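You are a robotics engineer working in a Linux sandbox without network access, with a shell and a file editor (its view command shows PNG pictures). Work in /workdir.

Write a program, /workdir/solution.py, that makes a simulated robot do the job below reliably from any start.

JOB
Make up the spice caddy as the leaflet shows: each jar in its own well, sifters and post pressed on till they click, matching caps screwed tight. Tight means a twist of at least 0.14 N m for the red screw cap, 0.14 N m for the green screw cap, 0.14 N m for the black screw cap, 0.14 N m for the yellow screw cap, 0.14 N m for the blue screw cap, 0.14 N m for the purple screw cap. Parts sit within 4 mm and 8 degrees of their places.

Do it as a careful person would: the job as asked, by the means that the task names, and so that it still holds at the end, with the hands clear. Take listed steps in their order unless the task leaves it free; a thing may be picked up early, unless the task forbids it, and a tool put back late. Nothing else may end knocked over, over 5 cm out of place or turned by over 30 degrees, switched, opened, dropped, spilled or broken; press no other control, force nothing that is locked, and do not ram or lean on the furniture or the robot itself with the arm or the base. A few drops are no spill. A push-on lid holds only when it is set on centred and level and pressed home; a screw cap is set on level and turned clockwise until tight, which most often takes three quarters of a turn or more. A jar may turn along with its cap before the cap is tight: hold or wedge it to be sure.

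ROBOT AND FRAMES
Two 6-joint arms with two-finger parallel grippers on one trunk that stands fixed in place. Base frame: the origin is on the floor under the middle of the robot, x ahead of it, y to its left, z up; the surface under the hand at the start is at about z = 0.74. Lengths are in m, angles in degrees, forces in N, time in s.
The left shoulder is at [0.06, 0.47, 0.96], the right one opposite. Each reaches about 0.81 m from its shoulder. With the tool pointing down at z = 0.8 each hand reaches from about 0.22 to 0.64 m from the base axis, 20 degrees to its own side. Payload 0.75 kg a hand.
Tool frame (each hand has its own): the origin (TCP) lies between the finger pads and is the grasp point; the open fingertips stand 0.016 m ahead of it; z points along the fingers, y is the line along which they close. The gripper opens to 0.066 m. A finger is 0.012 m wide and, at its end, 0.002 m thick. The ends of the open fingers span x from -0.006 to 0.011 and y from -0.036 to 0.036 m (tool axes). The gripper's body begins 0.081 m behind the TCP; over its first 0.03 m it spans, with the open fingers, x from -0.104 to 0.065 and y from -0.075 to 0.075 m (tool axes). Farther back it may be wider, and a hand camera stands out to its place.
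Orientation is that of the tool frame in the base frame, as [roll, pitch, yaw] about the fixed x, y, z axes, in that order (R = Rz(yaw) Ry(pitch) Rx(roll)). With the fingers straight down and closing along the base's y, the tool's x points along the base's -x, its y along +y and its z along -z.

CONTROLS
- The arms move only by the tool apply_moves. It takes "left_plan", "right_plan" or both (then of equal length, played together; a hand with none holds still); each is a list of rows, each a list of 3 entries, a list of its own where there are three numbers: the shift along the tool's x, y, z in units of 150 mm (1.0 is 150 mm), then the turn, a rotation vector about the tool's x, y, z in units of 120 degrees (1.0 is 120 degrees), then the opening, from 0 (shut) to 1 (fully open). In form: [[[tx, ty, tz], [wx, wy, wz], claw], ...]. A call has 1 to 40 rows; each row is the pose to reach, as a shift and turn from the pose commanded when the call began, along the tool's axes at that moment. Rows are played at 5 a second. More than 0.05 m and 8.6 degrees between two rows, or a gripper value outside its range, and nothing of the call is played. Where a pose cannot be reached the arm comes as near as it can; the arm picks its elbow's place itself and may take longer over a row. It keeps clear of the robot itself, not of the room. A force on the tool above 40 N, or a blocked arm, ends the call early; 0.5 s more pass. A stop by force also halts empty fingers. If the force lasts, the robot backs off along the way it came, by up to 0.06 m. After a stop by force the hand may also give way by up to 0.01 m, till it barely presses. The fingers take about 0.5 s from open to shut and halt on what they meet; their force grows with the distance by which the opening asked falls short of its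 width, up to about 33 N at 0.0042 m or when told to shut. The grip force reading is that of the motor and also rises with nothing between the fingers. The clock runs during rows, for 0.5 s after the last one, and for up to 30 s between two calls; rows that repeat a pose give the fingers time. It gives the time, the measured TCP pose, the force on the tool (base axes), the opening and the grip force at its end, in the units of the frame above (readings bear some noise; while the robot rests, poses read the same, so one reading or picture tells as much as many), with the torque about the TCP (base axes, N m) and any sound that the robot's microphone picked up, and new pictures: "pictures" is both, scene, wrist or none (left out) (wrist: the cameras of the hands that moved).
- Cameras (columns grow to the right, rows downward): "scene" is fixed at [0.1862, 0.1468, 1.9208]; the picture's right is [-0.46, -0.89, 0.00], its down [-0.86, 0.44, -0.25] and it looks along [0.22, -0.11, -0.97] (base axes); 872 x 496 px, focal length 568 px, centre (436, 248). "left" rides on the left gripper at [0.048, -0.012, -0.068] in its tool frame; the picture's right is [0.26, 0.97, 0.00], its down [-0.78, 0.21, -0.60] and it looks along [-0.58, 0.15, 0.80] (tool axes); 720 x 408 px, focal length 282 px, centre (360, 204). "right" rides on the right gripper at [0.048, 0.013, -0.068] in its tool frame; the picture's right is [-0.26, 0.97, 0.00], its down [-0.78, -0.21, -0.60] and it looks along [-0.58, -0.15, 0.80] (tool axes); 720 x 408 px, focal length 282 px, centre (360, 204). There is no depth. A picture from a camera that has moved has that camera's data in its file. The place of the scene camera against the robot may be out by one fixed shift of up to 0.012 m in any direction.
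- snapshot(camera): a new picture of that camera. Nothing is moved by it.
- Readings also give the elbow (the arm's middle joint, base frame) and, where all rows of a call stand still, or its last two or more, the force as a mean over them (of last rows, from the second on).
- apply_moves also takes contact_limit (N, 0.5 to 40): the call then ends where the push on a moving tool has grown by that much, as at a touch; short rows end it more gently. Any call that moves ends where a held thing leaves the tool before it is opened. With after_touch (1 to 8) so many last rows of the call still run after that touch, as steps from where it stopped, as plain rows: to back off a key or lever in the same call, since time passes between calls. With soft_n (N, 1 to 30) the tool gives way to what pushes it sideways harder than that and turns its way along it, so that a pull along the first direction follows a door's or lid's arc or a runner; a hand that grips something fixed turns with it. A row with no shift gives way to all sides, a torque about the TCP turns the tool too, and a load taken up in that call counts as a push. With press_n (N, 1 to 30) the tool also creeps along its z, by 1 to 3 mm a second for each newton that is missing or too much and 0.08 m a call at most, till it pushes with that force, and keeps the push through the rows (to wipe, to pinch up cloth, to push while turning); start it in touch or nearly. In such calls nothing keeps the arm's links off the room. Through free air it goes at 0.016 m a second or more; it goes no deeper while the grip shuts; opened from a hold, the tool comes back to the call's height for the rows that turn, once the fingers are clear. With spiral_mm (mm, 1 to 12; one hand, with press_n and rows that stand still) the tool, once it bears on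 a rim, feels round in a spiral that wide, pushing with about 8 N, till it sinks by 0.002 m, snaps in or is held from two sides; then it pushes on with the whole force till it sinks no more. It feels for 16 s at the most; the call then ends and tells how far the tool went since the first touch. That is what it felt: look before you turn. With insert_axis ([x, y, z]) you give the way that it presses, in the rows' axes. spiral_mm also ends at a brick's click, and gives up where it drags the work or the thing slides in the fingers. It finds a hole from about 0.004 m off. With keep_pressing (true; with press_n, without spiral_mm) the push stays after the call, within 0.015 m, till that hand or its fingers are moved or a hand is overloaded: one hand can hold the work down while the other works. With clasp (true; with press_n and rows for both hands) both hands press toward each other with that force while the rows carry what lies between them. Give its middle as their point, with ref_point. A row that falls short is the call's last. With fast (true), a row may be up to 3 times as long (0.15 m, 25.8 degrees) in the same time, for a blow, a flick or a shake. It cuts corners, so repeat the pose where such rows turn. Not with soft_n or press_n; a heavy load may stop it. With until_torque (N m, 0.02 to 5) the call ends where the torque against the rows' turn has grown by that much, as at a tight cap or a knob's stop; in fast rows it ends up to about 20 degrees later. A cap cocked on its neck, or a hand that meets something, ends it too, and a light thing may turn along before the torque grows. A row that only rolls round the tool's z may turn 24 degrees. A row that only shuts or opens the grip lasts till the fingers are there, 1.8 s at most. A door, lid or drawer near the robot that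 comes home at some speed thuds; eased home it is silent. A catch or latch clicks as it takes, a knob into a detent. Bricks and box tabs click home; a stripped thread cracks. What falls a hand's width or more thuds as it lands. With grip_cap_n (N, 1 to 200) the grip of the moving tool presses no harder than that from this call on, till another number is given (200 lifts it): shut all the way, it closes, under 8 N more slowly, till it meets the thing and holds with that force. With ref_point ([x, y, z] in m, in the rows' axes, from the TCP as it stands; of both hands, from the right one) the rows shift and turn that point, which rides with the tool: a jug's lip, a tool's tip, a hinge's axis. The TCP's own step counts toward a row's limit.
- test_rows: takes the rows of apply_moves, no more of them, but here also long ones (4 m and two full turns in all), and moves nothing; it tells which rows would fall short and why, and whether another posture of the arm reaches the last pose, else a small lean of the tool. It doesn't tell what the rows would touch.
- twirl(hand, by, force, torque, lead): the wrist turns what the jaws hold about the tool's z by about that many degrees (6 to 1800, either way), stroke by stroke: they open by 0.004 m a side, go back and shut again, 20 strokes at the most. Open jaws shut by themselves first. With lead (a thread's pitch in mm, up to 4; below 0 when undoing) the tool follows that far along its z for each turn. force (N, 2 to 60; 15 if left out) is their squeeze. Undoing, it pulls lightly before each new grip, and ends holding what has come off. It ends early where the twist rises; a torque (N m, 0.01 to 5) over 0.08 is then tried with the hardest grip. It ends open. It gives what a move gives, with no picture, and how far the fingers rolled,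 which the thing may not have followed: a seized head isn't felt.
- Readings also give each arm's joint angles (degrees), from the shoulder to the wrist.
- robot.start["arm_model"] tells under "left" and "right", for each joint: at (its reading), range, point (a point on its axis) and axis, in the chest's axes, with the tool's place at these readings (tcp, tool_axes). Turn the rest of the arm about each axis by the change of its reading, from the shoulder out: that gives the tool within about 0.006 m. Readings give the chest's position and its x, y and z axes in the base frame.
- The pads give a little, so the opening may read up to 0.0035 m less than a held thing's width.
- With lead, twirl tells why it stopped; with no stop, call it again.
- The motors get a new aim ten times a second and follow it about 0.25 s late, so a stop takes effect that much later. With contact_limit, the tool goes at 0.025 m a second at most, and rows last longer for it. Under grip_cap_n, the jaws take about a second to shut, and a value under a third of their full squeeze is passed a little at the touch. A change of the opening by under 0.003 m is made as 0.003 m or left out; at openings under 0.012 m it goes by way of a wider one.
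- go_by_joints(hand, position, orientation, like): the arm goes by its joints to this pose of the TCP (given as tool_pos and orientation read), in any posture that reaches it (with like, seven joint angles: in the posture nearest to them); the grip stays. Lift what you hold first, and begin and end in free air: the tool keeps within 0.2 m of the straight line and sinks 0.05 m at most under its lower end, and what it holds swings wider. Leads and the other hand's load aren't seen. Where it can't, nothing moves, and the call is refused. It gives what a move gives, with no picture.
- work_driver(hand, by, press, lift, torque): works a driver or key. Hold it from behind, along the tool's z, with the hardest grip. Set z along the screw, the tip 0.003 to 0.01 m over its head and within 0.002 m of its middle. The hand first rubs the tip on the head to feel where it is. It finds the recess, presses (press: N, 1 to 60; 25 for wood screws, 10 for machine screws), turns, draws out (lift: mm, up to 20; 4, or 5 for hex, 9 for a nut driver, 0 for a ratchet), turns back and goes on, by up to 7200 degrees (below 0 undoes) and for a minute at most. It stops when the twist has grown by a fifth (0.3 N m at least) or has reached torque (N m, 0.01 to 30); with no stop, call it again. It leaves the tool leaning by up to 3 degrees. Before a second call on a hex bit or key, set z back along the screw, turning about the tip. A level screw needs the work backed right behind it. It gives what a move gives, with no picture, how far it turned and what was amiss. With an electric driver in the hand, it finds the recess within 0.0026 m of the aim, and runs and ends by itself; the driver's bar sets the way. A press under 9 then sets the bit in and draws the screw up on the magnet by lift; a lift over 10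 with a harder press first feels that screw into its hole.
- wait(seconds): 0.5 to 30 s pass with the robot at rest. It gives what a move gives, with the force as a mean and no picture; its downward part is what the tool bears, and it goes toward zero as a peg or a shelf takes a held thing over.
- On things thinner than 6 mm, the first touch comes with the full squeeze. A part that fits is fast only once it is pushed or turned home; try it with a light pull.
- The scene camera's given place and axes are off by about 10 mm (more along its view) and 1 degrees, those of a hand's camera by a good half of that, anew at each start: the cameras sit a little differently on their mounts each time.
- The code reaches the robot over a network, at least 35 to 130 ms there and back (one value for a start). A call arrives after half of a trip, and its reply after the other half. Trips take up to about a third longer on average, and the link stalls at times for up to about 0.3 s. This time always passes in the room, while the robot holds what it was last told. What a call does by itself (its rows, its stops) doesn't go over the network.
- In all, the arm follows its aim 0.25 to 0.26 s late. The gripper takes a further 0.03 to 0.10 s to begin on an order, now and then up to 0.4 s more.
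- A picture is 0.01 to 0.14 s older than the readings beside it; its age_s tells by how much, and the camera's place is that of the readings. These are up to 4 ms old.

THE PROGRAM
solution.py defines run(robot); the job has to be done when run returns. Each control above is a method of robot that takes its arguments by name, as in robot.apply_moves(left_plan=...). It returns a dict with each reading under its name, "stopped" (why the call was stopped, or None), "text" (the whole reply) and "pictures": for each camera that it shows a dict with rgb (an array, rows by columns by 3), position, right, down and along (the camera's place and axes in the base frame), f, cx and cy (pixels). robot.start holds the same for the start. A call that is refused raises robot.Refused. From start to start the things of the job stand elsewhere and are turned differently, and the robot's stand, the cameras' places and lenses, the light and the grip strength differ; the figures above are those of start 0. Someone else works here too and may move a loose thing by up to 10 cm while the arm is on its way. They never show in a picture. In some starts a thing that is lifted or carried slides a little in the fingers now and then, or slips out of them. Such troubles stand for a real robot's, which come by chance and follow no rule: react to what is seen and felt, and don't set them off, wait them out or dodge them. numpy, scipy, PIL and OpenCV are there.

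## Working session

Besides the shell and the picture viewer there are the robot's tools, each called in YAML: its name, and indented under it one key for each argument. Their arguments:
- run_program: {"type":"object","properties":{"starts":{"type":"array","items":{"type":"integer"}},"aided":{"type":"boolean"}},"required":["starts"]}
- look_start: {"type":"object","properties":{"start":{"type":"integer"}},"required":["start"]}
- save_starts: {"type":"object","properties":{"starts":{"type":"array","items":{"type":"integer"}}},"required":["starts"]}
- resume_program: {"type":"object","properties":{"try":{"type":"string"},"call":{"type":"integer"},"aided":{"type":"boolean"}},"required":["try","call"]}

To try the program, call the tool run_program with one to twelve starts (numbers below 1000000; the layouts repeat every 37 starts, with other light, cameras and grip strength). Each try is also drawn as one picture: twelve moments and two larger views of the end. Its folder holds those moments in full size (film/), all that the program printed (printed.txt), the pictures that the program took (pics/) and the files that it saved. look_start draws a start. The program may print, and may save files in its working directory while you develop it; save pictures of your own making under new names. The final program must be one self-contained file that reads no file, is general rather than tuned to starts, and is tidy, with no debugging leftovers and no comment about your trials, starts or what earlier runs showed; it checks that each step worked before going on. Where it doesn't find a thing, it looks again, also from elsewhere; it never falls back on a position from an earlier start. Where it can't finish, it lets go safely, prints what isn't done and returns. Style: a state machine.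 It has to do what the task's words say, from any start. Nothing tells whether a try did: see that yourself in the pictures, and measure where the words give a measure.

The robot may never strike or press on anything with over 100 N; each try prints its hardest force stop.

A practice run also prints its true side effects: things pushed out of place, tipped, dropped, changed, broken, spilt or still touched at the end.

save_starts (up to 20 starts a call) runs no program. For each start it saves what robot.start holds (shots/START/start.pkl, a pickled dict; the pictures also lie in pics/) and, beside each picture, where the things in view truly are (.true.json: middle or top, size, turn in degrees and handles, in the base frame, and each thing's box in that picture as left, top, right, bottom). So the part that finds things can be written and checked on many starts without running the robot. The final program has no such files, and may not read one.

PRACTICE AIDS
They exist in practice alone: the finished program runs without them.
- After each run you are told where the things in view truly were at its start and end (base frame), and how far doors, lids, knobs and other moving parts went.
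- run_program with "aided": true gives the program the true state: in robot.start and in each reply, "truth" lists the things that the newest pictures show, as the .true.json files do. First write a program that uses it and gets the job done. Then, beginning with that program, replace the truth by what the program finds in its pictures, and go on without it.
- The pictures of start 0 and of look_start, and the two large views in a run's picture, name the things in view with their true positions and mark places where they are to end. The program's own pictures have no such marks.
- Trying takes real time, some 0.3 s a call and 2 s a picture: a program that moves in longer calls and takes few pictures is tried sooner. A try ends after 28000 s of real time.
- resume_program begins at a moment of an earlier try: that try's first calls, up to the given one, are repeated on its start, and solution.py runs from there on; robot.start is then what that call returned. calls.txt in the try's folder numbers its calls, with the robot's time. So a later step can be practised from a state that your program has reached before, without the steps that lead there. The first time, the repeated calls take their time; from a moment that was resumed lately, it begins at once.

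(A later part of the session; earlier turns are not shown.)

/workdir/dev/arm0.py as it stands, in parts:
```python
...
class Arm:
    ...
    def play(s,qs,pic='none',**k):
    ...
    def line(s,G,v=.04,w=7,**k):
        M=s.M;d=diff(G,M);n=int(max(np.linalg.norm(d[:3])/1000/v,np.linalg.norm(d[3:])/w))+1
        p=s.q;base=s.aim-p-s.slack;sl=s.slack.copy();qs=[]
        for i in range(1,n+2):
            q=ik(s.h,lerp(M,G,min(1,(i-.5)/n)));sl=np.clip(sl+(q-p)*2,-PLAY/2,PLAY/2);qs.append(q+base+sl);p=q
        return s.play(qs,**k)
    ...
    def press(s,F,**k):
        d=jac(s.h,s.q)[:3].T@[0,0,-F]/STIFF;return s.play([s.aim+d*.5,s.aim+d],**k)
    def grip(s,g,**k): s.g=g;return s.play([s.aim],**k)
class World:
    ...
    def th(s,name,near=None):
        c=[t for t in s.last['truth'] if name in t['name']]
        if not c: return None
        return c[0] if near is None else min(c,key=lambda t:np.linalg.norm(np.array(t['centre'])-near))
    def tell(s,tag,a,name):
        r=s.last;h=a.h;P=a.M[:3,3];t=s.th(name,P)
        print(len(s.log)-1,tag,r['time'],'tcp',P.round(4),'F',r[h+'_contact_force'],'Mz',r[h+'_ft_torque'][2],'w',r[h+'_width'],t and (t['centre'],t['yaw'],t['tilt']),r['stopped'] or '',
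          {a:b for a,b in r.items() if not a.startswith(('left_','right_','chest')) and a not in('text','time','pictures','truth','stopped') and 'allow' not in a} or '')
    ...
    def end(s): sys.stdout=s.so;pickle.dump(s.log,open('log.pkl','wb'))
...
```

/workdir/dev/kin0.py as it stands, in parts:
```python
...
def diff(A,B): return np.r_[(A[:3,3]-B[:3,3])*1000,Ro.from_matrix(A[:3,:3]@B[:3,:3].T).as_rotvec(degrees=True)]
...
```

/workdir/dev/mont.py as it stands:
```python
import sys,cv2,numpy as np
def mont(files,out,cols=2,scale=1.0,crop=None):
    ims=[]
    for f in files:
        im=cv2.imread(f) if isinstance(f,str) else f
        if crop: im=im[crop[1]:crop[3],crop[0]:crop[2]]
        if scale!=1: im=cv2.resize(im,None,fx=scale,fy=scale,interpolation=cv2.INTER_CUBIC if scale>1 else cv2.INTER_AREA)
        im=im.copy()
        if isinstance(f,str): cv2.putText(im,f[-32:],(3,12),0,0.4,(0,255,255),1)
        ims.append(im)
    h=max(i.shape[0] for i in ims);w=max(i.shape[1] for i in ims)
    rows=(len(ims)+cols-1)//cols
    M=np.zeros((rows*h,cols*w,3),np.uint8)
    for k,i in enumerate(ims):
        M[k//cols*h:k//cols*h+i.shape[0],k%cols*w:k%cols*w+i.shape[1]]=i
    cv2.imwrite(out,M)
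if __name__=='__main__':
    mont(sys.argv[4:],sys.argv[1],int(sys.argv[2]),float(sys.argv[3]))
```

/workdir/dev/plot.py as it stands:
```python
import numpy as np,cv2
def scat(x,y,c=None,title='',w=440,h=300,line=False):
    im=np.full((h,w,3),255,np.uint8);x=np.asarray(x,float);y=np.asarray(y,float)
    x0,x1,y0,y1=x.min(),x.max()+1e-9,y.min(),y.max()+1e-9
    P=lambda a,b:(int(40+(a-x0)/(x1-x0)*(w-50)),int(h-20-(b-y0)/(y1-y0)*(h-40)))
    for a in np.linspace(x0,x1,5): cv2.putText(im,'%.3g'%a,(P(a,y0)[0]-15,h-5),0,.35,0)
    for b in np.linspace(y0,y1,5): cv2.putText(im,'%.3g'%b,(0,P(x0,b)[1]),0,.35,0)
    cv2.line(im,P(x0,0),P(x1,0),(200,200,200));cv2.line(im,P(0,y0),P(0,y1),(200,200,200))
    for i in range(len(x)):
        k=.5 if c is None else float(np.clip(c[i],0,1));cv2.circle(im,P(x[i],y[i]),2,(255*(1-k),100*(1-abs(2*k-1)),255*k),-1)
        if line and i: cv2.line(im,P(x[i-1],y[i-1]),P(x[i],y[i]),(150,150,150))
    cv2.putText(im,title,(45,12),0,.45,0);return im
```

```bash
cd /workdir; cat runs/009*/out.txt | cut -c1-330
```

```text
   low 13.2 [ 0.9  0.3 15.9] [-0.   0.1 -0. ] [0.8, -1.1, 2.1]
   low 7.9 [-0.   0.7  7.6] [-0.4  0.1  0.5] [1.4, -1.3, 2.0]
   low 3.8 [0.5 0.5 4. ] [-0.5  0.1  0.3] [0.3, -0.8, 2.1]
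   low 2.0 [-1.8 -0.2  0.9] [ 0.2  0.3 -0.6] [-0.4, 0.7, 1.4]
   low 0 [-0.8 -1.1  0.7] [-0.  -0.  -0.4] [-0.4, 0.6, 2.8]
   low 0 [-0.2  0.4 -0.6] [ 0.5 -0.1  0. ] [-0.9, 1.8, 1.2]
11 shut 126.2 tcp [0.347  0.229  0.8114] F [1.6, -1.0, 6.3] Mz 0.0 w 0.043 ([0.347, 0.229, 0.792], -160.0, 0)  
12 up 127.8 tcp [0.3464 0.2315 0.9601] F [-1.4, -0.2, -4.7] Mz 0.08 w 0.043 ([0.346, 0.232, 0.941], -159.0, 0)  
14 over 132.6 tcp [0.41   0.0687 0.8735] F [1.0, -1.1, 0.7] Mz -0.07 w 0.043 ([0.41, 0.068, 0.854], -86.0, 1)  
inhand [ 0.0002 -0.0006  0.0195] goal [0.40611205 0.0707912  0.777     ]
   low 10.2 [-0.4  1.5  8.4] [0.1 0.1 0.2] [1.9, -2.2, 0.0]
   low 2.7 [-0.1  0.7  7.7] [-0.2  0.   0.3] [0.5, -0.5, -0.4]
   low 3.9 [-0.  -1.1  4.9] [-0.5 -0.   0.4] [1.6, -1.1, 0.3]
   low 1.0 [-1.   0.7  0.9] [-0.3  0.1 -0.1] [-1.4, 2.5, 1.1]
   low 0 [-2.4  2.4  0. ] [ 0.5  0.8 -0.1] [-6.9, 6.8, -1.0]
   low 0 [ 3.  -2.  -0.2] [-0.5 -0.4 -0.4] [7.4, -10.0, -2.9]
   low 2 [-1.3 -1.1  0. ] [-0.4  0.4 -0.1] [6.8, -8.0, -3.7]
   low 0 [-0.3  1.2 -0.9] [ 0.   0.2 -0.1] [6.2, -6.1, -3.9]
   low 2 [ 1.3 -1.  -1. ] [-0.4 -0.2 -0.1] [1.5, 0.0, 1.1]
   low 2 [-1.5  2.  -4.9] [0.2 0.5 0.1] [-3.6, 4.8, -0.7]
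   low 2 [-0.6  0.7 -8.7] [0.  0.4 0.1] [-5.3, 5.6, -0.4]
   low 2 [ -1.    0.5 -11. ] [0.1 0.6 0.2] [-5.4, 6.3, 1.3]
   low 2 [  1.3  -1.  -14.4] [-0.3 -0.3  0.2] [1.8, -3.6, -0.1]
   low 2 [  1.2  -0.4 -14.6] [-0.2 -0.3  0.1] [1.1, -2.2, 0.0]
   low 2 [ -0.8   0.6 -16.9] [-0.1  0.1  0.2] [-3.0, 2.5, 0.5]
   low 2 [  0.8  -1.1 -19.5] [-0.4  0.   0.3] [0.6, -1.2, 0.7]
   low 2 [ -0.4   0.4 -23.1] [-0.2  0.2  0.3] [-3.3, 2.5, 0.7]
   low 2 [ -0.9   0.6 -25.3] [0.1 0.4 0.3] [-5.4, 4.9, 0.9]
   low 2 [  0.4  -1.1 -26.6] [-0.3  0.1  0.3] [0.0, 0.1, 0.3]
   low 2 [  1.1  -1.3 -28.5] [-0.3 -0.1  0.2] [3.2, -4.2, 6.3]
   low 2 [  1.2  -1.3 -28.5] [-0.4 -0.2  0.2] [4.4, -6.4, 6.4]
   low 2 [  1.2  -1.2 -28.5] [-0.4 -0.2  0.2] [0.2, -1.5, 3.6]
   low 2 [  1.2  -1.2 -28.5] [-0.4 -0.2  0.2] [5.2, -4.7, 7.4]
38 in 152.8 tcp [0.4072 0.0707 0.8215] F [4.1, -5.4, 7.8] Mz 0.05 w 0.0429 ([0.407, 0.07, 0.802], -86.0, 1)  
39 open 153.8 tcp [0.405  0.0751 0.8158] F [-2.5, 2.9, 2.5] Mz 0.0 w 0.0589 ([0.407, 0.07, 0.802], -86.0, 0)  
{'name': 'spice caddy', 'centre': [0.452, 0.074, 0.769], 'size': [0.25, 0.19, 0.058], 'yaw': -86.0, 'tilt': 0, 'foot_top_z': [0.74, 0.798]}
   low 13.2 [ 0.2 -0.8 16.9] [-0.  -0.4 -0.3] [1.4, -1.2, 1.8]
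   low 8.5 [-0.4 -0.2  7.4] [ 0.2  0.1 -0. ] [0.3, -0.1, 2.5]
   low 3.7 [-0.5  0.6  3. ] [0.4 0.4 0.2] [0.6, -0.1, 2.4]
   low 2 [0.4 0.  1.4] [ 0.2 -0.2  0.3] [2.2, 0.1, 2.4]
   low 1.4 [-0.2 -0.7 -0.7] [-0.  -0.2  0.5] [-0.3, 0.1, 1.1]
49 shut 167.4 tcp [0.4875 0.3944 0.8201] F [2.8, -0.4, 6.3] Mz -0.05 w 0.0429 ([0.488, 0.393, 0.802], -40.0, 0)  
50 up 169.1 tcp [0.4876 0.3975 0.9572] F [-0.3, -0.2, -4.9] Mz 0.09 w 0.0429 ([0.488, 0.396, 0.939], -40.0, 1)  
52 over 172.9 tcp [0.4058 0.1512 0.8718] F [0.9, -0.8, -0.2] Mz 0.05 w 0.0429 ([0.407, 0.151, 0.854], 4.0, 1)  
inhand [-0.001  -0.0002  0.0179] goal [0.40253154 0.15059633 0.777     ]
   low 9.4 [ 0.8 -1.2 11.5] [-0.2 -0.1  0.2] [-0.3, 0.1, 1.0]
   low 4.3 [-0.8 -0.3  7.7] [0.2 0.2 0.1] [0.1, -0.3, 0.4]
   low 3.9 [0.9 0.2 4.6] [ 0.3 -0.3 -0.3] [0.5, -1.4, 0.3]
   low 2.3 [-1.4  0.3  1.1] [ 0.1 -0.1 -0.2] [1.3, -1.3, 0.9]
   low 0 [-2.2  1.4  0.2] [ 0.5  0.2 -0.2] [-2.5, 3.1, -1.4]
   low 0 [ 1.5 -1.2 -0.1] [ 0.  -0.5 -0.3] [-2.8, 1.7, -1.3]
   low 2 [-0.1  0.3 -0.2] [ 0.3 -0.2 -0.3] [-3.0, 4.1, -1.0]
   low 2 [-0.1  0.4 -0.5] [ 0.4 -0.2 -0.3] [-4.3, 4.4, -1.3]
   low 2 [-0.   0.4 -1.6] [ 0.4 -0.2 -0.3] [-3.3, 3.2, 0.1]
   low 2 [-0.6  0.7 -3.8] [ 0.6  0.  -0.3] [-5.3, 5.3, -0.7]
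   low 2 [ 0.7 -1.6 -5.8] [ 0.  -0.5 -0.4] [1.9, -1.6, 2.5]
   low 2 [ 0.3 -0.9 -6.3] [ 0.1 -0.4 -0.2] [1.7, -0.5, 1.1]
   low 2 [-0.6 -0.  -7.3] [ 0.4 -0.5  0. ] [-0.6, 0.2, 1.4]
   low 2 [ -2.4   0.3 -11.6] [0.  0.5 0.3] [-2.9, 2.0, 1.2]
   low 2 [ -1.3   0.3 -13.8] [0.  0.4 0.3] [-3.9, 1.6, 2.5]
   low 2 [ -1.    0.4 -15.6] [0.  0.2 0.2] [-2.8, -0.2, 2.8]
   low 2 [ -0.6  -0.  -16.7] [-0.   0.   0.1] [-4.1, 0.6, 3.7]
   low 2 [  0.1  -0.3 -19.6] [-0.  -0.2 -0. ] [-3.4, -0.7, 2.9]
   low 2 [  0.4   0.1 -22.1] [ 0.1 -0.2 -0.1] [-5.4, 0.5, 3.1]
   low 2 [  0.4   0.1 -23.5] [ 0.1 -0.2 -0.1] [-1.6, -0.8, 3.3]
   low 2 [  0.4   0.6 -27.2] [ 0.1 -0.1 -0. ] [-3.9, 0.9, -0.4]
   low 2 [ -0.    0.5 -29.5] [ 0.2  0.  -0. ] [-4.3, 3.4, 0.6]
   low 2 [  0.2   0.4 -29.6] [ 0.1  0.  -0. ] [-4.1, 1.9, 5.4]
   low 2 [  0.5  -0.1 -29.8] [-0.2  0.   0.3] [-2.5, 0.8, 12.0]
   low 2 [  0.5  -0.2 -29.8] [-0.3 -0.   0.4] [-6.4, 4.4, 11.2]
78 in 194.8 tcp [0.402  0.1508 0.8202] F [-6.5, 3.7, 11.6] Mz 0.11 w 0.0429 ([0.403, 0.15, 0.802], 4.0, 0)  
79 open 195.8 tcp [0.4058 0.1509 0.8171] F [-1.4, 0.3, 1.3] Mz 0.13 w 0.0589 ([0.403, 0.151, 0.802], 4.0, 0)  
{'name': 'spice caddy', 'centre': [0.453, 0.074, 0.769], 'size': [0.25, 0.19, 0.058], 'yaw': -86.0, 'tilt': 0, 'foot_top_z': [0.74, 0.798]}
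   low 12.2 [ 0.7 -0.6 14.3] [-0.6  0.1  0.4] [0.6, -1.4, 1.5]
   low 7.2 [-1.3  3.7  1.7] [0.6 0.7 0. ] [-3.6, 5.5, 2.3]
   low 0 [ 1.  -2.6  3.7] [-0.7  0.5  0. ] [-5.1, 8.1, 1.7]
   low 0.4 [ 1.5 -1.9  4.2] [-0.5  0.2 -0.1] [5.1, -9.8, -4.1]
   low 0.6 [1.  0.8 4.2] [-0.4  0.3 -0.1] [5.3, -9.2, -3.2]
   low 0.6 [-1.5  1.1  4.2] [ 0.1  0.2 -0.1] [-2.2, 5.8, 2.6]
   low 0.6 [-1.2  0.5  1.3] [ 0.2  0.1 -0.2] [-4.7, 8.3, 2.0]
   low 0 [ 0.6 -0.7  1.4] [-0.1 -0.4 -0.2] [-1.3, 4.8, 1.3]
   low 1.4 [ 0.6 -0.9  1.4] [-0.1 -0.4 -0.2] [-2.5, 3.7, 1.8]
   low 0 [-1.   1.9 -0.5] [ 0.9 -0.  -0.2] [-3.7, 8.9, 0.8]
   low -0.5 [ 0.2 -0.7  0.4] [ 0.2 -0.4 -0.3] [0.0, 0.8, -2.9]
95 shut 215.1 tcp [ 0.3159 -0.0055  0.7611] F [2.4, -2.5, 0.0] Mz -0.05 w 0.037 ([0.316, -0.005, 0.747], -1.0, 0)  
96 up 217.0 tcp [ 0.3124 -0.0027  0.9576] F [-0.1, 0.5, -3.4] Mz 0.05 w 0.037 ([0.311, -0.003, 0.944], -1.0, 1)  
98 over 220.1 tcp [0.4073 0.0701 0.8956] F [1.1, -1.6, 2.2] Mz 0.05 w 0.037 ([0.407, 0.07, 0.882], -1.0, 1)  
inhand [ 0.0003 -0.0002  0.0136] goal [0.408 0.07  0.802]
   low 11.8 [-0.5 -0.  11.3] [-0.4 -0.1 -0.2] [1.6, -0.4, 2.1]
   low 5.7 [-0.5  1.6  3. ] [ 0.2  0.4 -0.2] [-2.1, 2.2, 1.5]
   low 0 [-0.5  1.4  1.3] [ 0.5  0.6 -0.2] [-7.5, 7.0, -0.5]
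   low 0 [ 1.7 -1.8  2.1] [-0.6 -0.1 -0. ] [5.6, -6.2, -1.2]
   low 0 [ 0.8 -0.9  4. ] [-0.6 -0.1 -0. ] [8.0, -8.2, -0.9]
   low 0.5 [-1.9  2.2  1.7] [0.2 0.6 0. ] [-4.3, 4.8, 2.1]
   low 0 [ 1.1 -0.5  1.2] [-0.2  0.2 -0. ] [-5.3, 7.9, 0.6]
   low 0 [ 1.5 -1.6  1.9] [-0.5 -0.   0.2] [7.1, -8.4, -1.0]
   low 0 [-0.8  1.1  2.9] [-0.1  0.3  0.2] [3.7, -4.8, -2.1]
   low 0 [-0.8  0.6  2. ] [-0.3  0.3  0.2] [-4.2, 4.6, 0.2]
   low 2 [-0.2 -0.4 -0.6] [-0.3  0.3  0.2] [-5.0, 6.2, 0.5]
   low 2 [ 0.9 -0.3 -1.8] [-0.   0.2  0.2] [-6.8, 7.2, -1.2]
   low 2 [ 0.6 -1.2 -3.2] [-0.4  0.3  0.3] [7.9, -8.9, -0.8]
   low 2 [ 0.1 -0.4 -4.8] [-0.7  0.1  0.3] [6.6, -7.5, -0.4]
   low 2 [-0.6  1.8 -5.6] [0.1 0.4 0.2] [-4.8, 5.5, 0.8]
   low 2 [ 1.  -0.6 -6.3] [-0.3  0.3  0.3] [-6.7, 8.1, 3.7]
   low 2 [ 1.  -1.2 -6.5] [-0.6  0.2 -0. ] [-0.2, 0.3, 9.1]
   low 2 [ 1.  -1.1 -6.7] [-0.7  0.  -0. ] [3.4, -3.1, 11.7]
   low 2 [ 0.1 -0.5 -6.4] [-0.6  0.2 -0.2] [2.1, -1.5, 10.2]
118 on 237.1 tcp [0.4083 0.0698 0.8656] F [0.6, -0.4, 9.8] Mz 0.09 w 0.0368 ([0.408, 0.07, 0.852], -1.0, 1)  
119 press 238.2 tcp [0.4082 0.0699 0.8654] F [0.2, -0.3, 14.1] Mz 0.02 w 0.0368 ([0.407, 0.07, 0.852], -1.0, 1)  
120 press 239.2 tcp [0.4086 0.0703 0.8646] F [2.8, -5.0, 16.8] Mz 0.1 w 0.0368 ([0.408, 0.07, 0.851], -1.0, 0)  {'heard': 'snap'}
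121 press 240.3 tcp [0.4084 0.0702 0.8644] F [3.5, -3.9, 19.8] Mz 0.02 w 0.0368 ([0.408, 0.07, 0.851], -1.0, 0)  
122 press 241.3 tcp [0.4082 0.0704 0.8642] F [1.2, -0.9, 22.5] Mz -0.04 w 0.037 ([0.408, 0.07, 0.851], -1.0, 0)  
123 press 242.4 tcp [0.4082 0.0703 0.8636] F [1.4, -1.6, 25.1] Mz -0.03 w 0.037 ([0.407, 0.07, 0.851], -1.0, 0)  
124 press 243.4 tcp [0.4081 0.0708 0.861 ] F [5.7, -7.0, 28.1] Mz 0.02 w 0.037 ([0.407, 0.07, 0.851], -3.0, 0)  
125 press 244.4 tcp [0.408  0.071  0.8609] F [0.5, -1.4, 30.3] Mz -0.03 w 0.0368 ([0.407, 0.07, 0.851], -3.0, 0)  
126 ease 245.5 tcp [0.4078 0.0711 0.8611] F [-0.2, -0.3, 7.4] Mz -0.03 w 0.0368 ([0.407, 0.071, 0.851], -3.0, 0)  
127 open 246.5 tcp [0.4056 0.0726 0.8563] F [0.7, -0.6, 1.8] Mz 0.01 w 0.0598 ([0.407, 0.07, 0.851], -2.0, 0)  
128 away 248.0 tcp [0.4036 0.0748 0.9366] F [0.3, 0.6, -3.5] Mz -0.07 w 0.0598 ([0.407, 0.07, 0.851], -2.0, 0)  
   low 12.2 [ 0.5  0.3 15.1] [-0.5 -0.2 -0.3] [1.1, 0.5, 1.2]
   low 7.6 [0.5 0.  8.3] [-0.5 -0.2 -0.3] [1.4, -0.1, 2.5]
   low 4.1 [-0.4  0.   4.2] [-0.4 -0.1 -0.1] [1.2, 1.1, 2.1]
   low 2.1 [-0.2  0.1  1.7] [-0.1 -0.5 -0. ] [1.1, 1.2, 1.6]
   low 1.7 [-1.2 -0.9 -0.8] [-0.4 -0.2  0.1] [-2.8, -1.7, 1.6]
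   low -0.8 [-1.9 -1.  -1.9] [-0.6  0.   0.1] [-6.0, -3.8, 1.2]
   low -1.9 [ 1.  -0.5 -0.5] [-0.6 -0.3  0.6] [-4.6, -3.4, 1.1]
   low -0.5 [0.1 0.5 1.9] [-0.4 -0.1  0. ] [-0.4, -1.1, -3.1]
   low 1.9 [-0.1  0.5  1.2] [-0.4 -0.1  0.1] [-3.6, -3.0, 2.4]
   low 1.2 [-0.   0.4  0.2] [-0.5 -0.   0.2] [-4.3, -2.6, 1.8]
142 shut 264.7 tcp [ 0.4163 -0.2128  0.7713] F [-4.3, -2.5, 2.3] Mz 0.02 w 0.0446 ([0.416, -0.212, 0.763], -26.0, 0)  
143 up 266.5 tcp [ 0.414  -0.2127  0.9597] F [-0.9, -1.5, -3.7] Mz 0.02 w 0.0446 ([0.414, -0.212, 0.951], -27.0, 1)  
   low 9.9 [ 1.2  0.1 12. ] [-0.   0.  -0.4] [0.2, -0.3, 2.1]
   low 4.5 [-0.6  0.2  8.5] [-0.   0.4 -0.3] [-0.3, -0.6, 1.8]
   low 4.3 [0.  1.  4.1] [0.2 0.3 0.2] [1.0, 1.2, 1.9]
   low 2.0 [ 0.1 -0.8  0.9] [ 0.  -0.2  0.4] [1.7, 1.2, 1.3]
   low 2 [-1.2 -1.4  0.4] [-0.2  0.1  0.2] [-1.9, -5.5, 4.2]
   low 0 [0.3 1.2 0.4] [-0.1 -0.   0.1] [-3.2, -7.3, 3.3]
   low 0 [1.  1.6 0.6] [ 0.3 -0.5  0.1] [5.7, 7.0, -2.5]
   low 0 [-0.8 -0.9  0.5] [-0.1 -0.2  0. ] [3.9, 8.0, -3.5]
   low 0 [-0.6 -2.   0.2] [-0.5 -0.2  0.1] [-4.0, -8.0, 3.2]
   low 0 [0.1 1.1 0.4] [-0.2 -0.2 -0. ] [-4.1, -7.7, 3.4]
   low 0 [0.4 1.2 0.5] [ 0.2 -0.5  0.1] [4.7, 8.0, -2.7]
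   low 0 [-1.1 -0.4  0.7] [-0.2 -0.2  0. ] [3.1, 7.1, -2.7]
   low 0 [ 0.  -0.3  0.5] [-0.1 -0.4  0.1] [2.4, 4.1, -1.8]
   low 2 [1.  1.1 0.7] [ 0.3 -0.8  0.2] [-0.4, -0.8, 6.5]
   low 0 [0.1 0.6 0.3] [ 0.2 -0.5  0. ] [-2.2, -3.6, 7.9]
   low 2 [0.2 0.6 0.2] [ 0.1 -0.4  0. ] [-3.6, -6.3, 12.9]
   low 2 [0.2 0.6 0. ] [ 0.1 -0.4  0. ] [-2.9, -7.2, 16.1]
   low 2 [0.3 0.7 0. ] [ 0.  -0.4  0. ] [-4.9, -8.9, 18.3]
   low 12.3 [ 0.2  0.1 15.2] [-0.1 -0.2 -0. ] [0.7, -1.8, 2.5]
   low 7.6 [-0.9  0.4  6.1] [ 0.1 -0.1 -0.1] [0.4, 2.0, 2.2]
   low 1.5 [-1.6  1.4  1.9] [ 0.4  0.  -0.1] [-1.7, 4.6, 1.8]
   low 0 [ 0.   0.6 -0.9] [ 0.2 -0.4 -0.3] [-2.8, 7.5, 1.3]
173 shut 300.2 tcp [ 0.3016 -0.0152  0.7618] F [-2.1, 5.1, 2.6] Mz 0.05 w 0.0448 ([0.302, -0.016, 0.753], -16.0, 0)  
174 up 302.2 tcp [ 0.2983 -0.0177  0.9622] F [-1.3, 3.3, -2.9] Mz 0.04 w 0.0448 ([0.299, -0.018, 0.954], -16.0, 1)  
176 over 305.2 tcp [0.4063 0.0694 0.9001] F [1.0, -1.2, 1.9] Mz -0.05 w 0.0448 ([0.407, 0.069, 0.891], -16.0, 1)  
inhand [-0.0008  0.0002  0.0091] goal [0.407 0.07  0.802]
   low 9.0 [-0.1 -0.5 12.9] [-0.2 -0.  -0.2] [1.1, -1.0, 2.7]
   low 6.4 [-0.1 -0.4  6.1] [-0.1  0.2 -0.2] [0.9, -0.6, 2.6]
   low 3.0 [-0.7  0.1  2.9] [-0.1  0.2 -0.2] [1.0, -1.4, 2.6]
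   low 2 [ 0.   1.8 -1.4] [ 0.7  0.2 -0.3] [-1.6, 3.1, 1.3]
   low 2 [ 1.1 -0.4 -1.9] [-0.2 -0.3 -0.3] [6.9, -6.9, 0.8]
   low 2 [ 0.7 -0.1 -2.1] [-0.2 -0.3 -0.3] [-1.4, 3.3, 4.4]
   low 2 [-1.2  1.  -8.5] [ 0.2  0.4 -0.2] [-2.4, 3.8, 0.4]
   low 2 [ 0.4 -1.3 -9.1] [-0.2  0.  -0.1] [2.2, -1.1, 3.1]
   low 2 [  0.   -0.1 -12.8] [-0.2  0.1 -0.1] [3.5, -2.7, 2.3]
   low 2 [ -0.1   0.4 -14.8] [-0.2  0.1 -0. ] [0.6, 0.5, 1.0]
   low 2 [ -0.5   1.2 -16.2] [ 0.   0.2 -0. ] [-1.7, 1.5, 1.0]
   low 2 [  0.4   0.3 -18.5] [-0.2 -0.1 -0.1] [0.8, -0.2, 4.5]
   low 2 [  0.4   0.3 -18.6] [-0.2 -0.1 -0.1] [-3.0, 5.5, 5.1]
   low 2 [  0.5   0.1 -18.6] [-0.2 -0.1 -0.1] [-2.6, 4.6, 8.1]
   low 2 [  0.6  -0.  -18.7] [-0.2 -0.1 -0.1] [-4.7, 8.0, 10.7]
192 on 318.8 tcp [0.4069 0.0704 0.8603] F [-4.3, 6.6, 9.8] Mz -0.04 w 0.0448 ([0.407, 0.07, 0.852], -16.0, 0)  
193 twirl 378.5 tcp [0.4054 0.0664 0.8349] F [-2.1, 3.4, 0.7] Mz -0.01 w 0.0659 ([0.407, 0.07, 0.85], -174.0, 0)  {'fingers rolled': 163.0, 'strokes': 5}
194 after 379.6 tcp [0.4068 0.0672 0.8346] F [1.6, -0.7, 1.6] Mz 0.02 w 0.059 ([0.405, 0.069, 0.851], -175.0, 1)  
{'name': 'square thyme jar', 'centre': [0.406, 0.069, 0.802], 'size': [0.044, 0.044, 0.104], 'yaw': -86.0, 'tilt': 1, 'foot_top_z': [0.75, 0.855]} {'name': 'spice caddy', 'centre': [0.453, 0.074, 0.769], 'size': [0.25, 0.19, 0.058], 'yaw': -86.0, 'tilt': 0, 'foot_top_z': [0.74, 0.798]}
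195 after 381.0 tcp [0.4041 0.0688 0.9253] F [-0.4, 0.6, -4.1] Mz 0.05 w 0.059 ([0.408, 0.071, 0.85], -175.0, 0)  
```

```bash
cd /workdir; python3 -c "
import pickle
L=pickle.load(open('runs/009_start6/log.pkl','rb'));print(L[193]['text'][-900:]);print(L[193]['text'][:300]);print(L[120]['text'][-200:])
"; tail -4 runs/009_start6/calls.txt | cut -c1-200; grep -n "" runs/009_start6/calls.txt | sed -n '85,92p' | cut -c1-150; ls runs/009_start6/pics/*left.png | tr '\n' ' ' | sed 's/runs.009_start6.pics.//g'
```

```text
time: 378.5
left_tool_pos: [0.4053, 0.066, 0.8352]
left_orientation: [178.8, 1.0, -43.7]
left_contact_force: [-2.1, 3.4, 0.7]
left_mean force: [-2.01, 2.89, 1.2]
left_ft_torque: [-0.09, 0.0, -0.01]
left_width: 0.0659
left_gripper_force: 0.0
left_joint angles: [49.0, 44.0, 0.0, 65.4, 1.4, 71.5, -175.2]
left_elbow: [0.225, 0.28, 1.1341]
right_tool_pos: [0.353, -0.3468, 1.0312]
right_orientation: [176.0, -1.2, 175.6]
right_contact_force: [-0.3, 0.9, 0.3]
right_mean force: [0.35, -0.14, 0.06]
right_ft_torque: [0.02, 0.01, -0.01]
right_width: 0.0658
right_gripper_force: 0.1
right_joint angles: [20.2, -7.9, 0.0, 104.6, 4.2, 82.8, 24.1]
right_elbow: [0.0768, -0.4639, 1.2651]
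chest position: [-0.0, -0.0001, 0.96]
chest axes: [[1.0, 0.0, 0.0], [0.0, 1.0, 0.0], [0.0, 0.0, 1.0]]
fingers rolled: 163.0
strokes: 5
time: 378.5
left_tool_pos: [0.4053, 0.066, 0.8352]
left_orientation: [178.8, 1.0, -43.7]
left_contact_force: [-2.1, 3.4, 0.7]
left_mean force: [-2.01, 2.89, 1.2]
left_ft_torque: [-0.09, 0.0, -0.01]
left_width: 0.0659
left_gripper_force: 0.0
left_joint angles: [49.0, 44.0, 0.0, 65.4, 1.4, 71.5, -175.
2639]
left joints allow a turn about the tool's z of: [180.0, -160.0]
chest position: [-0.0002, -0.0002, 0.96]
chest axes: [[1.0, 0.0, 0.0002], [0.0, 1.0, 0.0001], [-0.0002, -0.0001, 1.0]]
heard: snap
281 318.8 s apply_moves
282 378.5 s twirl
283 379.6 s apply_moves
284 381.0 s apply_moves
85:85 102.8 s apply_moves
86:86 104.9 s apply_moves
87:87 107.9 s apply_moves
88:88 109.6 s apply_moves
89:89 111.4 s apply_moves
90:90 112.7 s apply_moves
91:91 115.0 s apply_moves
92:92 118.0 s apply_moves
109_left.png 111_left.png 121_left.png 122_left.png 125_left.png 152_left.png 153_left.png 155_left.png 163_left.png 165_left.png 167_left.png 195_left.png 196_left.png 199_left.png 214_left.png 215_left.png 217_left.png 239_left.png 240_left.png 241_left.png 242_left.png 243_left.png 244_left.png 245_left.png 246_left.png 247_left.png 248_left.png 250_left.png 251_left.png 297_left.png 298_left.png 300_left.png 317_left.png 320_left.png 321_left.png 
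```

```bash
cd /workdir; P=runs/009_start6/pics; python3 dev/mont.py v/a.png 2 1 $P/125_left.png $P/152_left.png $P/217_left.png $P/241_left.png $P/300_left.png $P/321_left.png
```

```text
(no output)
```

View /workdir/v/a.png

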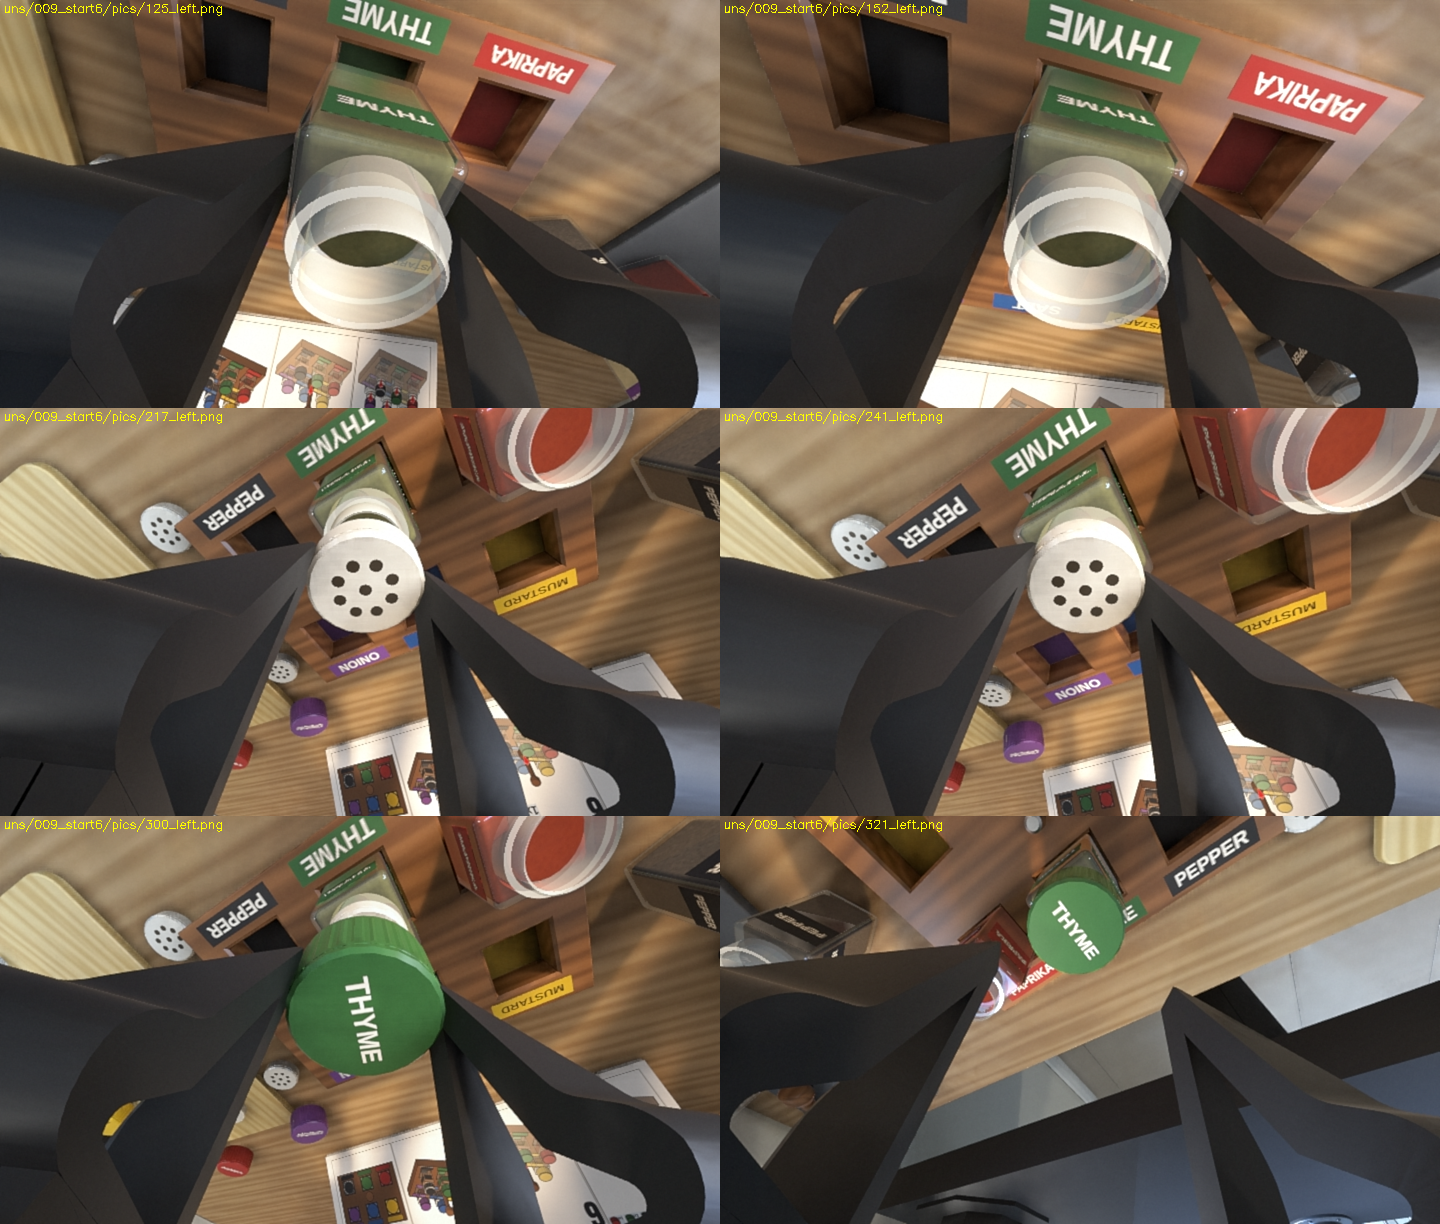

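```bash
cd /workdir
cat > solution.py <<'E'
import sys; sys.path.insert(0,'/workdir/dev')
from arm0 import *
def run(robot):
    b=World(robot,'6');a=b.L;name='green';e6=np.eye(6)[5]
    try:
        a.press(-10,pic='wrist');b.tell('ease',a,name);G=a.M
        for k in range(3):
            a.grip(.85,pic='wrist');b.tell('open',a,name)
            d=rad(-165)-a.aim[5];n=int(abs(d)/rad(22))+1;a.play([a.aim+e6*d*(i+1)/n for i in range(n)],pic='wrist');b.tell('back',a,name)
            a.grip(0,pic='wrist');b.tell('shut',a,name)
            for i in range(8):
                a.play([a.aim+e6*rad(10*(j+1)) for j in range(4)],pic='wrist',until_torque=.3);b.tell('turn %.1f'%np.degrees(a.aim-a.read)[5],a,name)
                if b.last['stopped']: break
            if b.last['stopped']: break
        for i in range(12):
            a.play([a.aim+e6*rad(1)],pic='wrist');b.tell('more %.1f %.1f'%(np.degrees(a.aim-a.read)[5],np.degrees(a.read)[5]),a,name)
        print(b.th('thyme'),b.th('caddy'))
        for i in range(6):
            a.play([a.aim+e6*rad(5)],pic='wrist');b.tell('more %.1f %.1f'%(np.degrees(a.aim-a.read)[5],np.degrees(a.read)[5]),a,name)
        a.grip(.9,pic='wrist');b.tell('after',a,name);print(b.th('thyme'),b.th('caddy'))
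    finally: b.end()
E
```

```text
(no output)
```

resume_program:
  try: "009_start6"
  call: 281
  aided: true

```text
start 6: the program ran to its end; ended at 369 s after 40 calls; force stops 0; side effects: none; picture: runs/010_start6/film.png
truly, at the start (base frame, m): spice caddy middle [0.519, 0.075, 0.769], turned -85.0 degrees; square paprika jar middle [0.489, 0.395, 0.802], turned -40.0 degrees; square thyme jar middle [0.351, 0.225, 0.792], turned -147.0 degrees; square pepper jar middle [0.483, 0.27, 0.792], turned -156.0 degrees; square mustard jar middle [0.519, 0.5, 0.802], turned -95.0 degrees; square salt jar middle [0.433, 0.618, 0.792], turned -156.0 degrees; square onion jar middle [0.611, 0.508, 0.802], turned 107.0 degrees; sifter middle [0.542, -0.1, 0.746], turned -47.0 degrees; red screw cap middle [0.663, -0.268, 0.753], turned 31.0 degrees; sifter middle [0.369, -0.085, 0.746], turned 116.0 degrees; green screw cap middle [0.416, -0.213, 0.763], turned -26.0 degrees; sifter middle [0.316, -0.245, 0.756], turned -122.0 degrees; black screw cap middle [0.551, -0.401, 0.753], turned -17.0 degrees; sifter middle [0.559, -0.187, 0.756], turned -179.0 degrees; yellow screw cap middle [0.496, -0.319, 0.763], turned -90.0 degrees; sifter middle [0.315, -0.003, 0.746], turned -1.0 degrees
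truly, at the end (base frame, m): spice caddy middle [0.454, 0.07, 0.769], turned -85.0 degrees; square paprika jar middle [0.402, 0.146, 0.802], turned 5.0 degrees; square thyme jar middle [0.405, 0.062, 0.805], turned -85.0 degrees; square pepper jar middle [0.483, 0.27, 0.792], turned -156.0 degrees; square mustard jar middle [0.519, 0.5, 0.802], turned -95.0 degrees; square salt jar middle [0.433, 0.618, 0.792], turned -156.0 degrees; square onion jar middle [0.611, 0.508, 0.802], turned 107.0 degrees; sifter middle [0.542, -0.1, 0.746], turned -47.0 degrees; red screw cap middle [0.663, -0.268, 0.753], turned 31.0 degrees; sifter middle [0.369, -0.085, 0.746], turned 116.0 degrees; green screw cap middle [0.401, 0.057, 0.85], turned 164.0 degrees; sifter middle [0.316, -0.245, 0.756], turned -122.0 degrees; black screw cap middle [0.551, -0.401, 0.753], turned -17.0 degrees; sifter middle [0.559, -0.187, 0.756], turned -179.0 degrees; yellow screw cap middle [0.496, -0.319, 0.763], turned -90.0 degrees; blue screw cap middle [0.409, -0.4, 0.753], turned 32.0 degrees
```

```bash
cd /workdir; cat runs/010*/out.txt | cut -c1-330
```

```text
1 ease 319.8 tcp [0.4072 0.0704 0.8604] F [-5.0, 7.6, 2.4] Mz -0.09 w 0.0448 ([0.407, 0.07, 0.852], -16.0, 0)  
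2 open 320.8 tcp [0.4061 0.0677 0.8607] F [-5.3, 6.4, 0.2] Mz -0.03 w 0.0558 ([0.407, 0.07, 0.852], -16.0, 0)  
3 back 323.1 tcp [0.4067 0.0655 0.862 ] F [-5.5, 5.9, 0.2] Mz -0.06 w 0.0558 ([0.407, 0.07, 0.852], -16.0, 0)  
4 shut 324.6 tcp [0.4068 0.0655 0.862 ] F [-2.4, 4.1, 1.1] Mz -0.04 w 0.044 ([0.405, 0.069, 0.852], -15.0, 1)  
5 turn 0.9 326.1 tcp [0.4041 0.0657 0.8616] F [-2.5, 3.2, 3.6] Mz 0.13 w 0.044 ([0.406, 0.07, 0.852], -55.0, 1)  
6 turn 0.8 327.5 tcp [0.4036 0.0668 0.8616] F [-4.2, 3.7, 2.1] Mz 0.14 w 0.0438 ([0.407, 0.069, 0.851], -95.0, 1)  
7 turn 0.8 328.9 tcp [0.4055 0.0693 0.8611] F [-8.6, 11.8, 1.9] Mz 0.14 w 0.0438 ([0.41, 0.068, 0.851], -135.0, 1)  
8 turn 1.0 330.4 tcp [0.4076 0.0704 0.8612] F [-1.4, 3.7, 7.5] Mz 0.08 w 0.0438 ([0.411, 0.066, 0.851], -174.0, 2)  
9 turn 0.7 331.8 tcp [0.4092 0.0698 0.861 ] F [0.6, 1.5, 4.1] Mz 0.11 w 0.0438 ([0.409, 0.064, 0.851], 146.0, 3)  
10 turn 0.6 333.3 tcp [0.4088 0.0696 0.8611] F [1.0, 1.7, 3.4] Mz 0.11 w 0.0438 ([0.405, 0.065, 0.851], 105.0, 3)  
11 turn 0.7 334.7 tcp [0.4087 0.0696 0.8605] F [0.1, 0.8, 2.4] Mz 0.12 w 0.0438 ([0.403, 0.068, 0.85], 66.0, 3)  
12 turn 0.6 336.1 tcp [0.4101 0.0692 0.8604] F [3.4, -0.9, 2.0] Mz 0.1 w 0.0438 ([0.406, 0.071, 0.85], 26.0, 3)  
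13 open 337.2 tcp [0.408  0.0667 0.8602] F [-2.6, 1.7, 0.3] Mz 0.06 w 0.0558 ([0.409, 0.069, 0.849], 25.0, 0)  
14 back 340.8 tcp [0.4076 0.0645 0.8615] F [0.1, 0.4, 0.4] Mz -0.07 w 0.0558 ([0.409, 0.069, 0.849], 25.0, 0)  
15 shut 342.4 tcp [0.4073 0.0646 0.8615] F [-0.8, 1.1, 0.5] Mz -0.07 w 0.0438 ([0.405, 0.069, 0.85], 25.0, 2)  
16 turn 0.8 343.8 tcp [0.4049 0.0648 0.8612] F [-2.5, 2.3, 0.0] Mz 0.15 w 0.0438 ([0.406, 0.069, 0.849], -14.0, 2)  
17 turn 0.8 345.3 tcp [0.4038 0.0659 0.8609] F [-2.5, 2.6, 2.9] Mz 0.14 w 0.0437 ([0.408, 0.068, 0.849], -53.0, 1)  
18 turn 0.8 346.7 tcp [0.4051 0.0683 0.8605] F [-1.4, 1.9, 8.2] Mz 0.17 w 0.0435 ([0.41, 0.067, 0.848], -93.0, 1)  
19 turn 1.1 348.1 tcp [0.4072 0.0702 0.8604] F [-7.2, 9.2, 2.2] Mz 0.13 w 0.0435 ([0.411, 0.066, 0.849], -133.0, 2)  
20 turn 0.9 349.6 tcp [0.4088 0.0691 0.8606] F [-1.1, 1.6, 2.3] Mz 0.18 w 0.0435 ([0.409, 0.063, 0.849], -173.0, 4)  
STOP stopped in row 4 (left hand): the torque grew by the amount asked; the commanded pose is now the measured one
21 turn 0.0 351.2 tcp [0.4115 0.073  0.8608] F [-0.3, 2.8, 0.3] Mz -0.21 w 0.0413 ([0.406, 0.062, 0.849], 169.0, 5) stopped in row 4 (left hand): the torque grew by the amount asked; the commanded pose is now the measured one {'stopped in row 4 (left hand)': 'the torque grew by the amount asked; the commanded pose is now the mea
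22 more 1.5 65.0 352.0 tcp [0.4116 0.0737 0.8608] F [-0.7, 1.2, 0.8] Mz 0.14 w 0.0397 ([0.406, 0.061, 0.849], 168.0, 5)  
23 more 1.6 65.9 353.1 tcp [0.4118 0.074  0.8608] F [-1.5, 1.8, 0.1] Mz 0.19 w 0.0394 ([0.406, 0.061, 0.849], 168.0, 5)  
24 more 1.5 67.0 353.9 tcp [0.4123 0.0742 0.861 ] F [1.6, 0.2, 2.3] Mz 0.3 w 0.0389 ([0.406, 0.061, 0.849], 168.0, 5)  
25 more 1.5 67.9 354.8 tcp [0.4124 0.0743 0.861 ] F [0.3, 0.0, 1.7] Mz 0.36 w 0.0389 ([0.406, 0.061, 0.849], 167.0, 5)  
26 more 1.7 68.8 355.6 tcp [0.4125 0.0743 0.861 ] F [2.1, 0.3, 1.7] Mz 0.29 w 0.0387 ([0.406, 0.062, 0.849], 166.0, 5)  
27 more 1.9 69.6 356.4 tcp [0.4126 0.0742 0.8609] F [4.4, -4.4, 3.6] Mz 0.31 w 0.0387 ([0.405, 0.062, 0.849], 165.0, 5)  
28 more 1.8 70.7 357.3 tcp [0.4127 0.0743 0.8609] F [5.2, -3.9, 3.6] Mz 0.31 w 0.0387 ([0.405, 0.062, 0.849], 164.0, 5)  
29 more 1.8 71.7 358.2 tcp [0.4128 0.0746 0.8609] F [2.4, -2.3, 2.6] Mz 0.36 w 0.0386 ([0.405, 0.062, 0.849], 164.0, 5)  
30 more 1.2 73.3 359.1 tcp [0.4139 0.0756 0.8609] F [4.2, -3.5, 1.8] Mz 0.19 w 0.0373 ([0.405, 0.062, 0.849], 164.0, 5)  
31 more 1.9 73.6 359.9 tcp [0.4139 0.0758 0.861 ] F [-2.3, 4.6, -1.2] Mz 0.35 w 0.037 ([0.405, 0.062, 0.849], 164.0, 5)  
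STOP stopped in row 1 (left hand): the held thing left the tool; the commanded pose is now the measured one
32 more 0.0 75.5 361.5 tcp [0.4192 0.0808 0.8611] F [1.4, -1.1, 0.0] Mz 0.03 w 0.0 ([0.401, 0.057, 0.85], 164.0, 8) stopped in row 1 (left hand): the held thing left the tool; the commanded pose is now the measured one {'stopped in row 1 (left hand)': 'the held thing left the tool; the commanded pose is now the measured one'}
33 more 0.3 76.2 362.3 tcp [0.4192 0.081  0.861 ] F [-0.3, 0.2, -1.0] Mz 0.07 w 0.0 ([0.401, 0.057, 0.85], 164.0, 8)  
{'name': 'square thyme jar', 'centre': [0.405, 0.062, 0.805], 'size': [0.044, 0.044, 0.104], 'yaw': -85.0, 'tilt': 8, 'foot_top_z': [0.75, 0.861]} {'name': 'spice caddy', 'centre': [0.454, 0.07, 0.769], 'size': [0.25, 0.19, 0.058], 'yaw': -85.0, 'tilt': 0, 'foot_top_z': [0.74, 0.798]}
34 more 0.5 80.9 363.2 tcp [0.419  0.0818 0.8614] F [-3.5, 4.6, -0.9] Mz 0.07 w 0.0 ([0.4, 0.058, 0.85], 165.0, 7)  
35 more 0.5 85.9 364.0 tcp [0.4199 0.0819 0.8612] F [-1.8, 2.3, -0.2] Mz 0.09 w 0.0 ([0.401, 0.059, 0.85], 165.0, 7)  
36 more 0.3 91.2 364.9 tcp [0.42   0.0826 0.8614] F [-3.3, 5.0, -0.7] Mz 0.11 w 0.0 ([0.4, 0.059, 0.85], 165.0, 7)  
37 more 0.3 96.2 365.7 tcp [0.4212 0.0817 0.8614] F [2.9, -1.2, 0.7] Mz 0.12 w 0.0 ([0.4, 0.059, 0.85], 165.0, 7)  
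38 more 0.2 101.3 366.6 tcp [0.4222 0.0822 0.8614] F [3.8, -2.7, 0.9] Mz 0.11 w 0.0 ([0.4, 0.059, 0.85], 165.0, 7)  
39 more 0.3 106.2 367.4 tcp [0.4228 0.0821 0.8614] F [5.6, -3.3, 0.8] Mz 0.04 w 0.0 ([0.4, 0.059, 0.85], 165.0, 7)  
40 after 368.6 tcp [0.4219 0.0818 0.8612] F [4.9, -4.0, 0.0] Mz 0.07 w 0.0598 ([0.401, 0.057, 0.85], 164.0, 8)  
{'name': 'square thyme jar', 'centre': [0.405, 0.062, 0.805], 'size': [0.044, 0.044, 0.104], 'yaw': -85.0, 'tilt': 8, 'foot_top_z': [0.75, 0.861]} {'name': 'spice caddy', 'centre': [0.454, 0.07, 0.769], 'size': [0.25, 0.19, 0.058], 'yaw': -85.0, 'tilt': 0, 'foot_top_z': [0.74, 0.798]}
```

```bash
cd /workdir
cat > solution.py <<'E'
import sys; sys.path.insert(0,'/workdir/dev')
from arm0 import *
def run(robot):
    b=World(robot,'6');a=b.L;out=[];rng=np.random.default_rng(0)
    try:
        a.line(T(ori(-45),[.42,.15,.97]));a0=a.aim
        for i in range(330):
            d=rad(rng.normal(0,1,6)*[.35,.7,.45,.3,.3,.5])*(rng.random(6)<.6)*rng.choice([.4,1,1.5]);d-=.1*(a.aim-a0)*(d!=0)
            a.play([a.aim+d]*(1 if i<230 else 3));out.append((a.aim,a.read))
        pickle.dump(out,open('o.pkl','wb'))
    finally: b.end()
E
```

```text
(no output)
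```

run_program:
  starts: [6]
  aided: true

```text
start 6: the program ran to its end; ended at 319 s after 331 calls; force stops 0; side effects: none; picture: runs/011_start6/film.png
truly, at the start (base frame, m): spice caddy middle [0.519, 0.075, 0.769], turned -85.0 degrees; square paprika jar middle [0.489, 0.395, 0.802], turned -40.0 degrees; square thyme jar middle [0.351, 0.225, 0.792], turned -147.0 degrees; square pepper jar middle [0.483, 0.27, 0.792], turned -156.0 degrees; square mustard jar middle [0.519, 0.5, 0.802], turned -95.0 degrees; square salt jar middle [0.433, 0.618, 0.792], turned -156.0 degrees; square onion jar middle [0.611, 0.508, 0.802], turned 107.0 degrees; sifter middle [0.542, -0.1, 0.746], turned -47.0 degrees; red screw cap middle [0.663, -0.268, 0.753], turned 31.0 degrees; sifter middle [0.369, -0.085, 0.746], turned 116.0 degrees; green screw cap middle [0.416, -0.213, 0.763], turned -26.0 degrees; sifter middle [0.316, -0.245, 0.756], turned -122.0 degrees; black screw cap middle [0.551, -0.401, 0.753], turned -17.0 degrees; sifter middle [0.559, -0.187, 0.756], turned -179.0 degrees; yellow screw cap middle [0.496, -0.319, 0.763], turned -90.0 degrees; sifter middle [0.315, -0.003, 0.746], turned -1.0 degrees
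truly, at the end (base frame, m): spice caddy middle [0.519, 0.075, 0.769], turned -85.0 degrees; square paprika jar middle [0.489, 0.395, 0.802], turned -40.0 degrees; square thyme jar middle [0.351, 0.225, 0.792], turned -147.0 degrees; square pepper jar middle [0.483, 0.27, 0.792], turned -156.0 degrees; square mustard jar middle [0.519, 0.5, 0.802], turned -95.0 degrees; square salt jar middle [0.433, 0.618, 0.792], turned -156.0 degrees; square onion jar middle [0.611, 0.508, 0.802], turned 107.0 degrees; sifter middle [0.542, -0.1, 0.746], turned -47.0 degrees; red screw cap middle [0.663, -0.268, 0.753], turned 31.0 degrees; sifter middle [0.369, -0.085, 0.746], turned 116.0 degrees; green screw cap middle [0.416, -0.213, 0.763], turned -26.0 degrees; sifter middle [0.316, -0.245, 0.756], turned -122.0 degrees; black screw cap middle [0.551, -0.401, 0.753], turned -17.0 degrees; sifter middle [0.559, -0.187, 0.756], turned -179.0 degrees; yellow screw cap middle [0.496, -0.319, 0.763], turned -90.0 degrees; sifter middle [0.315, -0.003, 0.746], turned -1.0 degrees
```

```bash
cd /workdir; cat > dev/j4.py <<'E'
from cal0 import *
from plot import scat
from mont import mont
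o=np.degrees(np.array(pickle.load(open('runs/011_start6/o.pkl','rb'))));c,q=o[:,0],o[:,1]
ims=[[],[],[]]
for j in range(6):
    dq=np.diff(q[:,j]);dc=np.diff(c[:,j]);e=c[1:,j]-q[:-1,j];k=np.arange(len(dq))/len(dq)
    ims[0].append(scat(dc,dq,k,f'j{j} dq vs dc',270,260));ims[1].append(scat(e,dq,dc!=0,'dq vs c-qprev',270,260));ims[2].append(scat(k,(c-q)[1:,j],np.sign(dq.round(1))*.5+.5,'err',270,260))
mont(sum(ims,[]),'v/a.png',6)
E
python3 dev/j4.py
```

```text
(no output)
```

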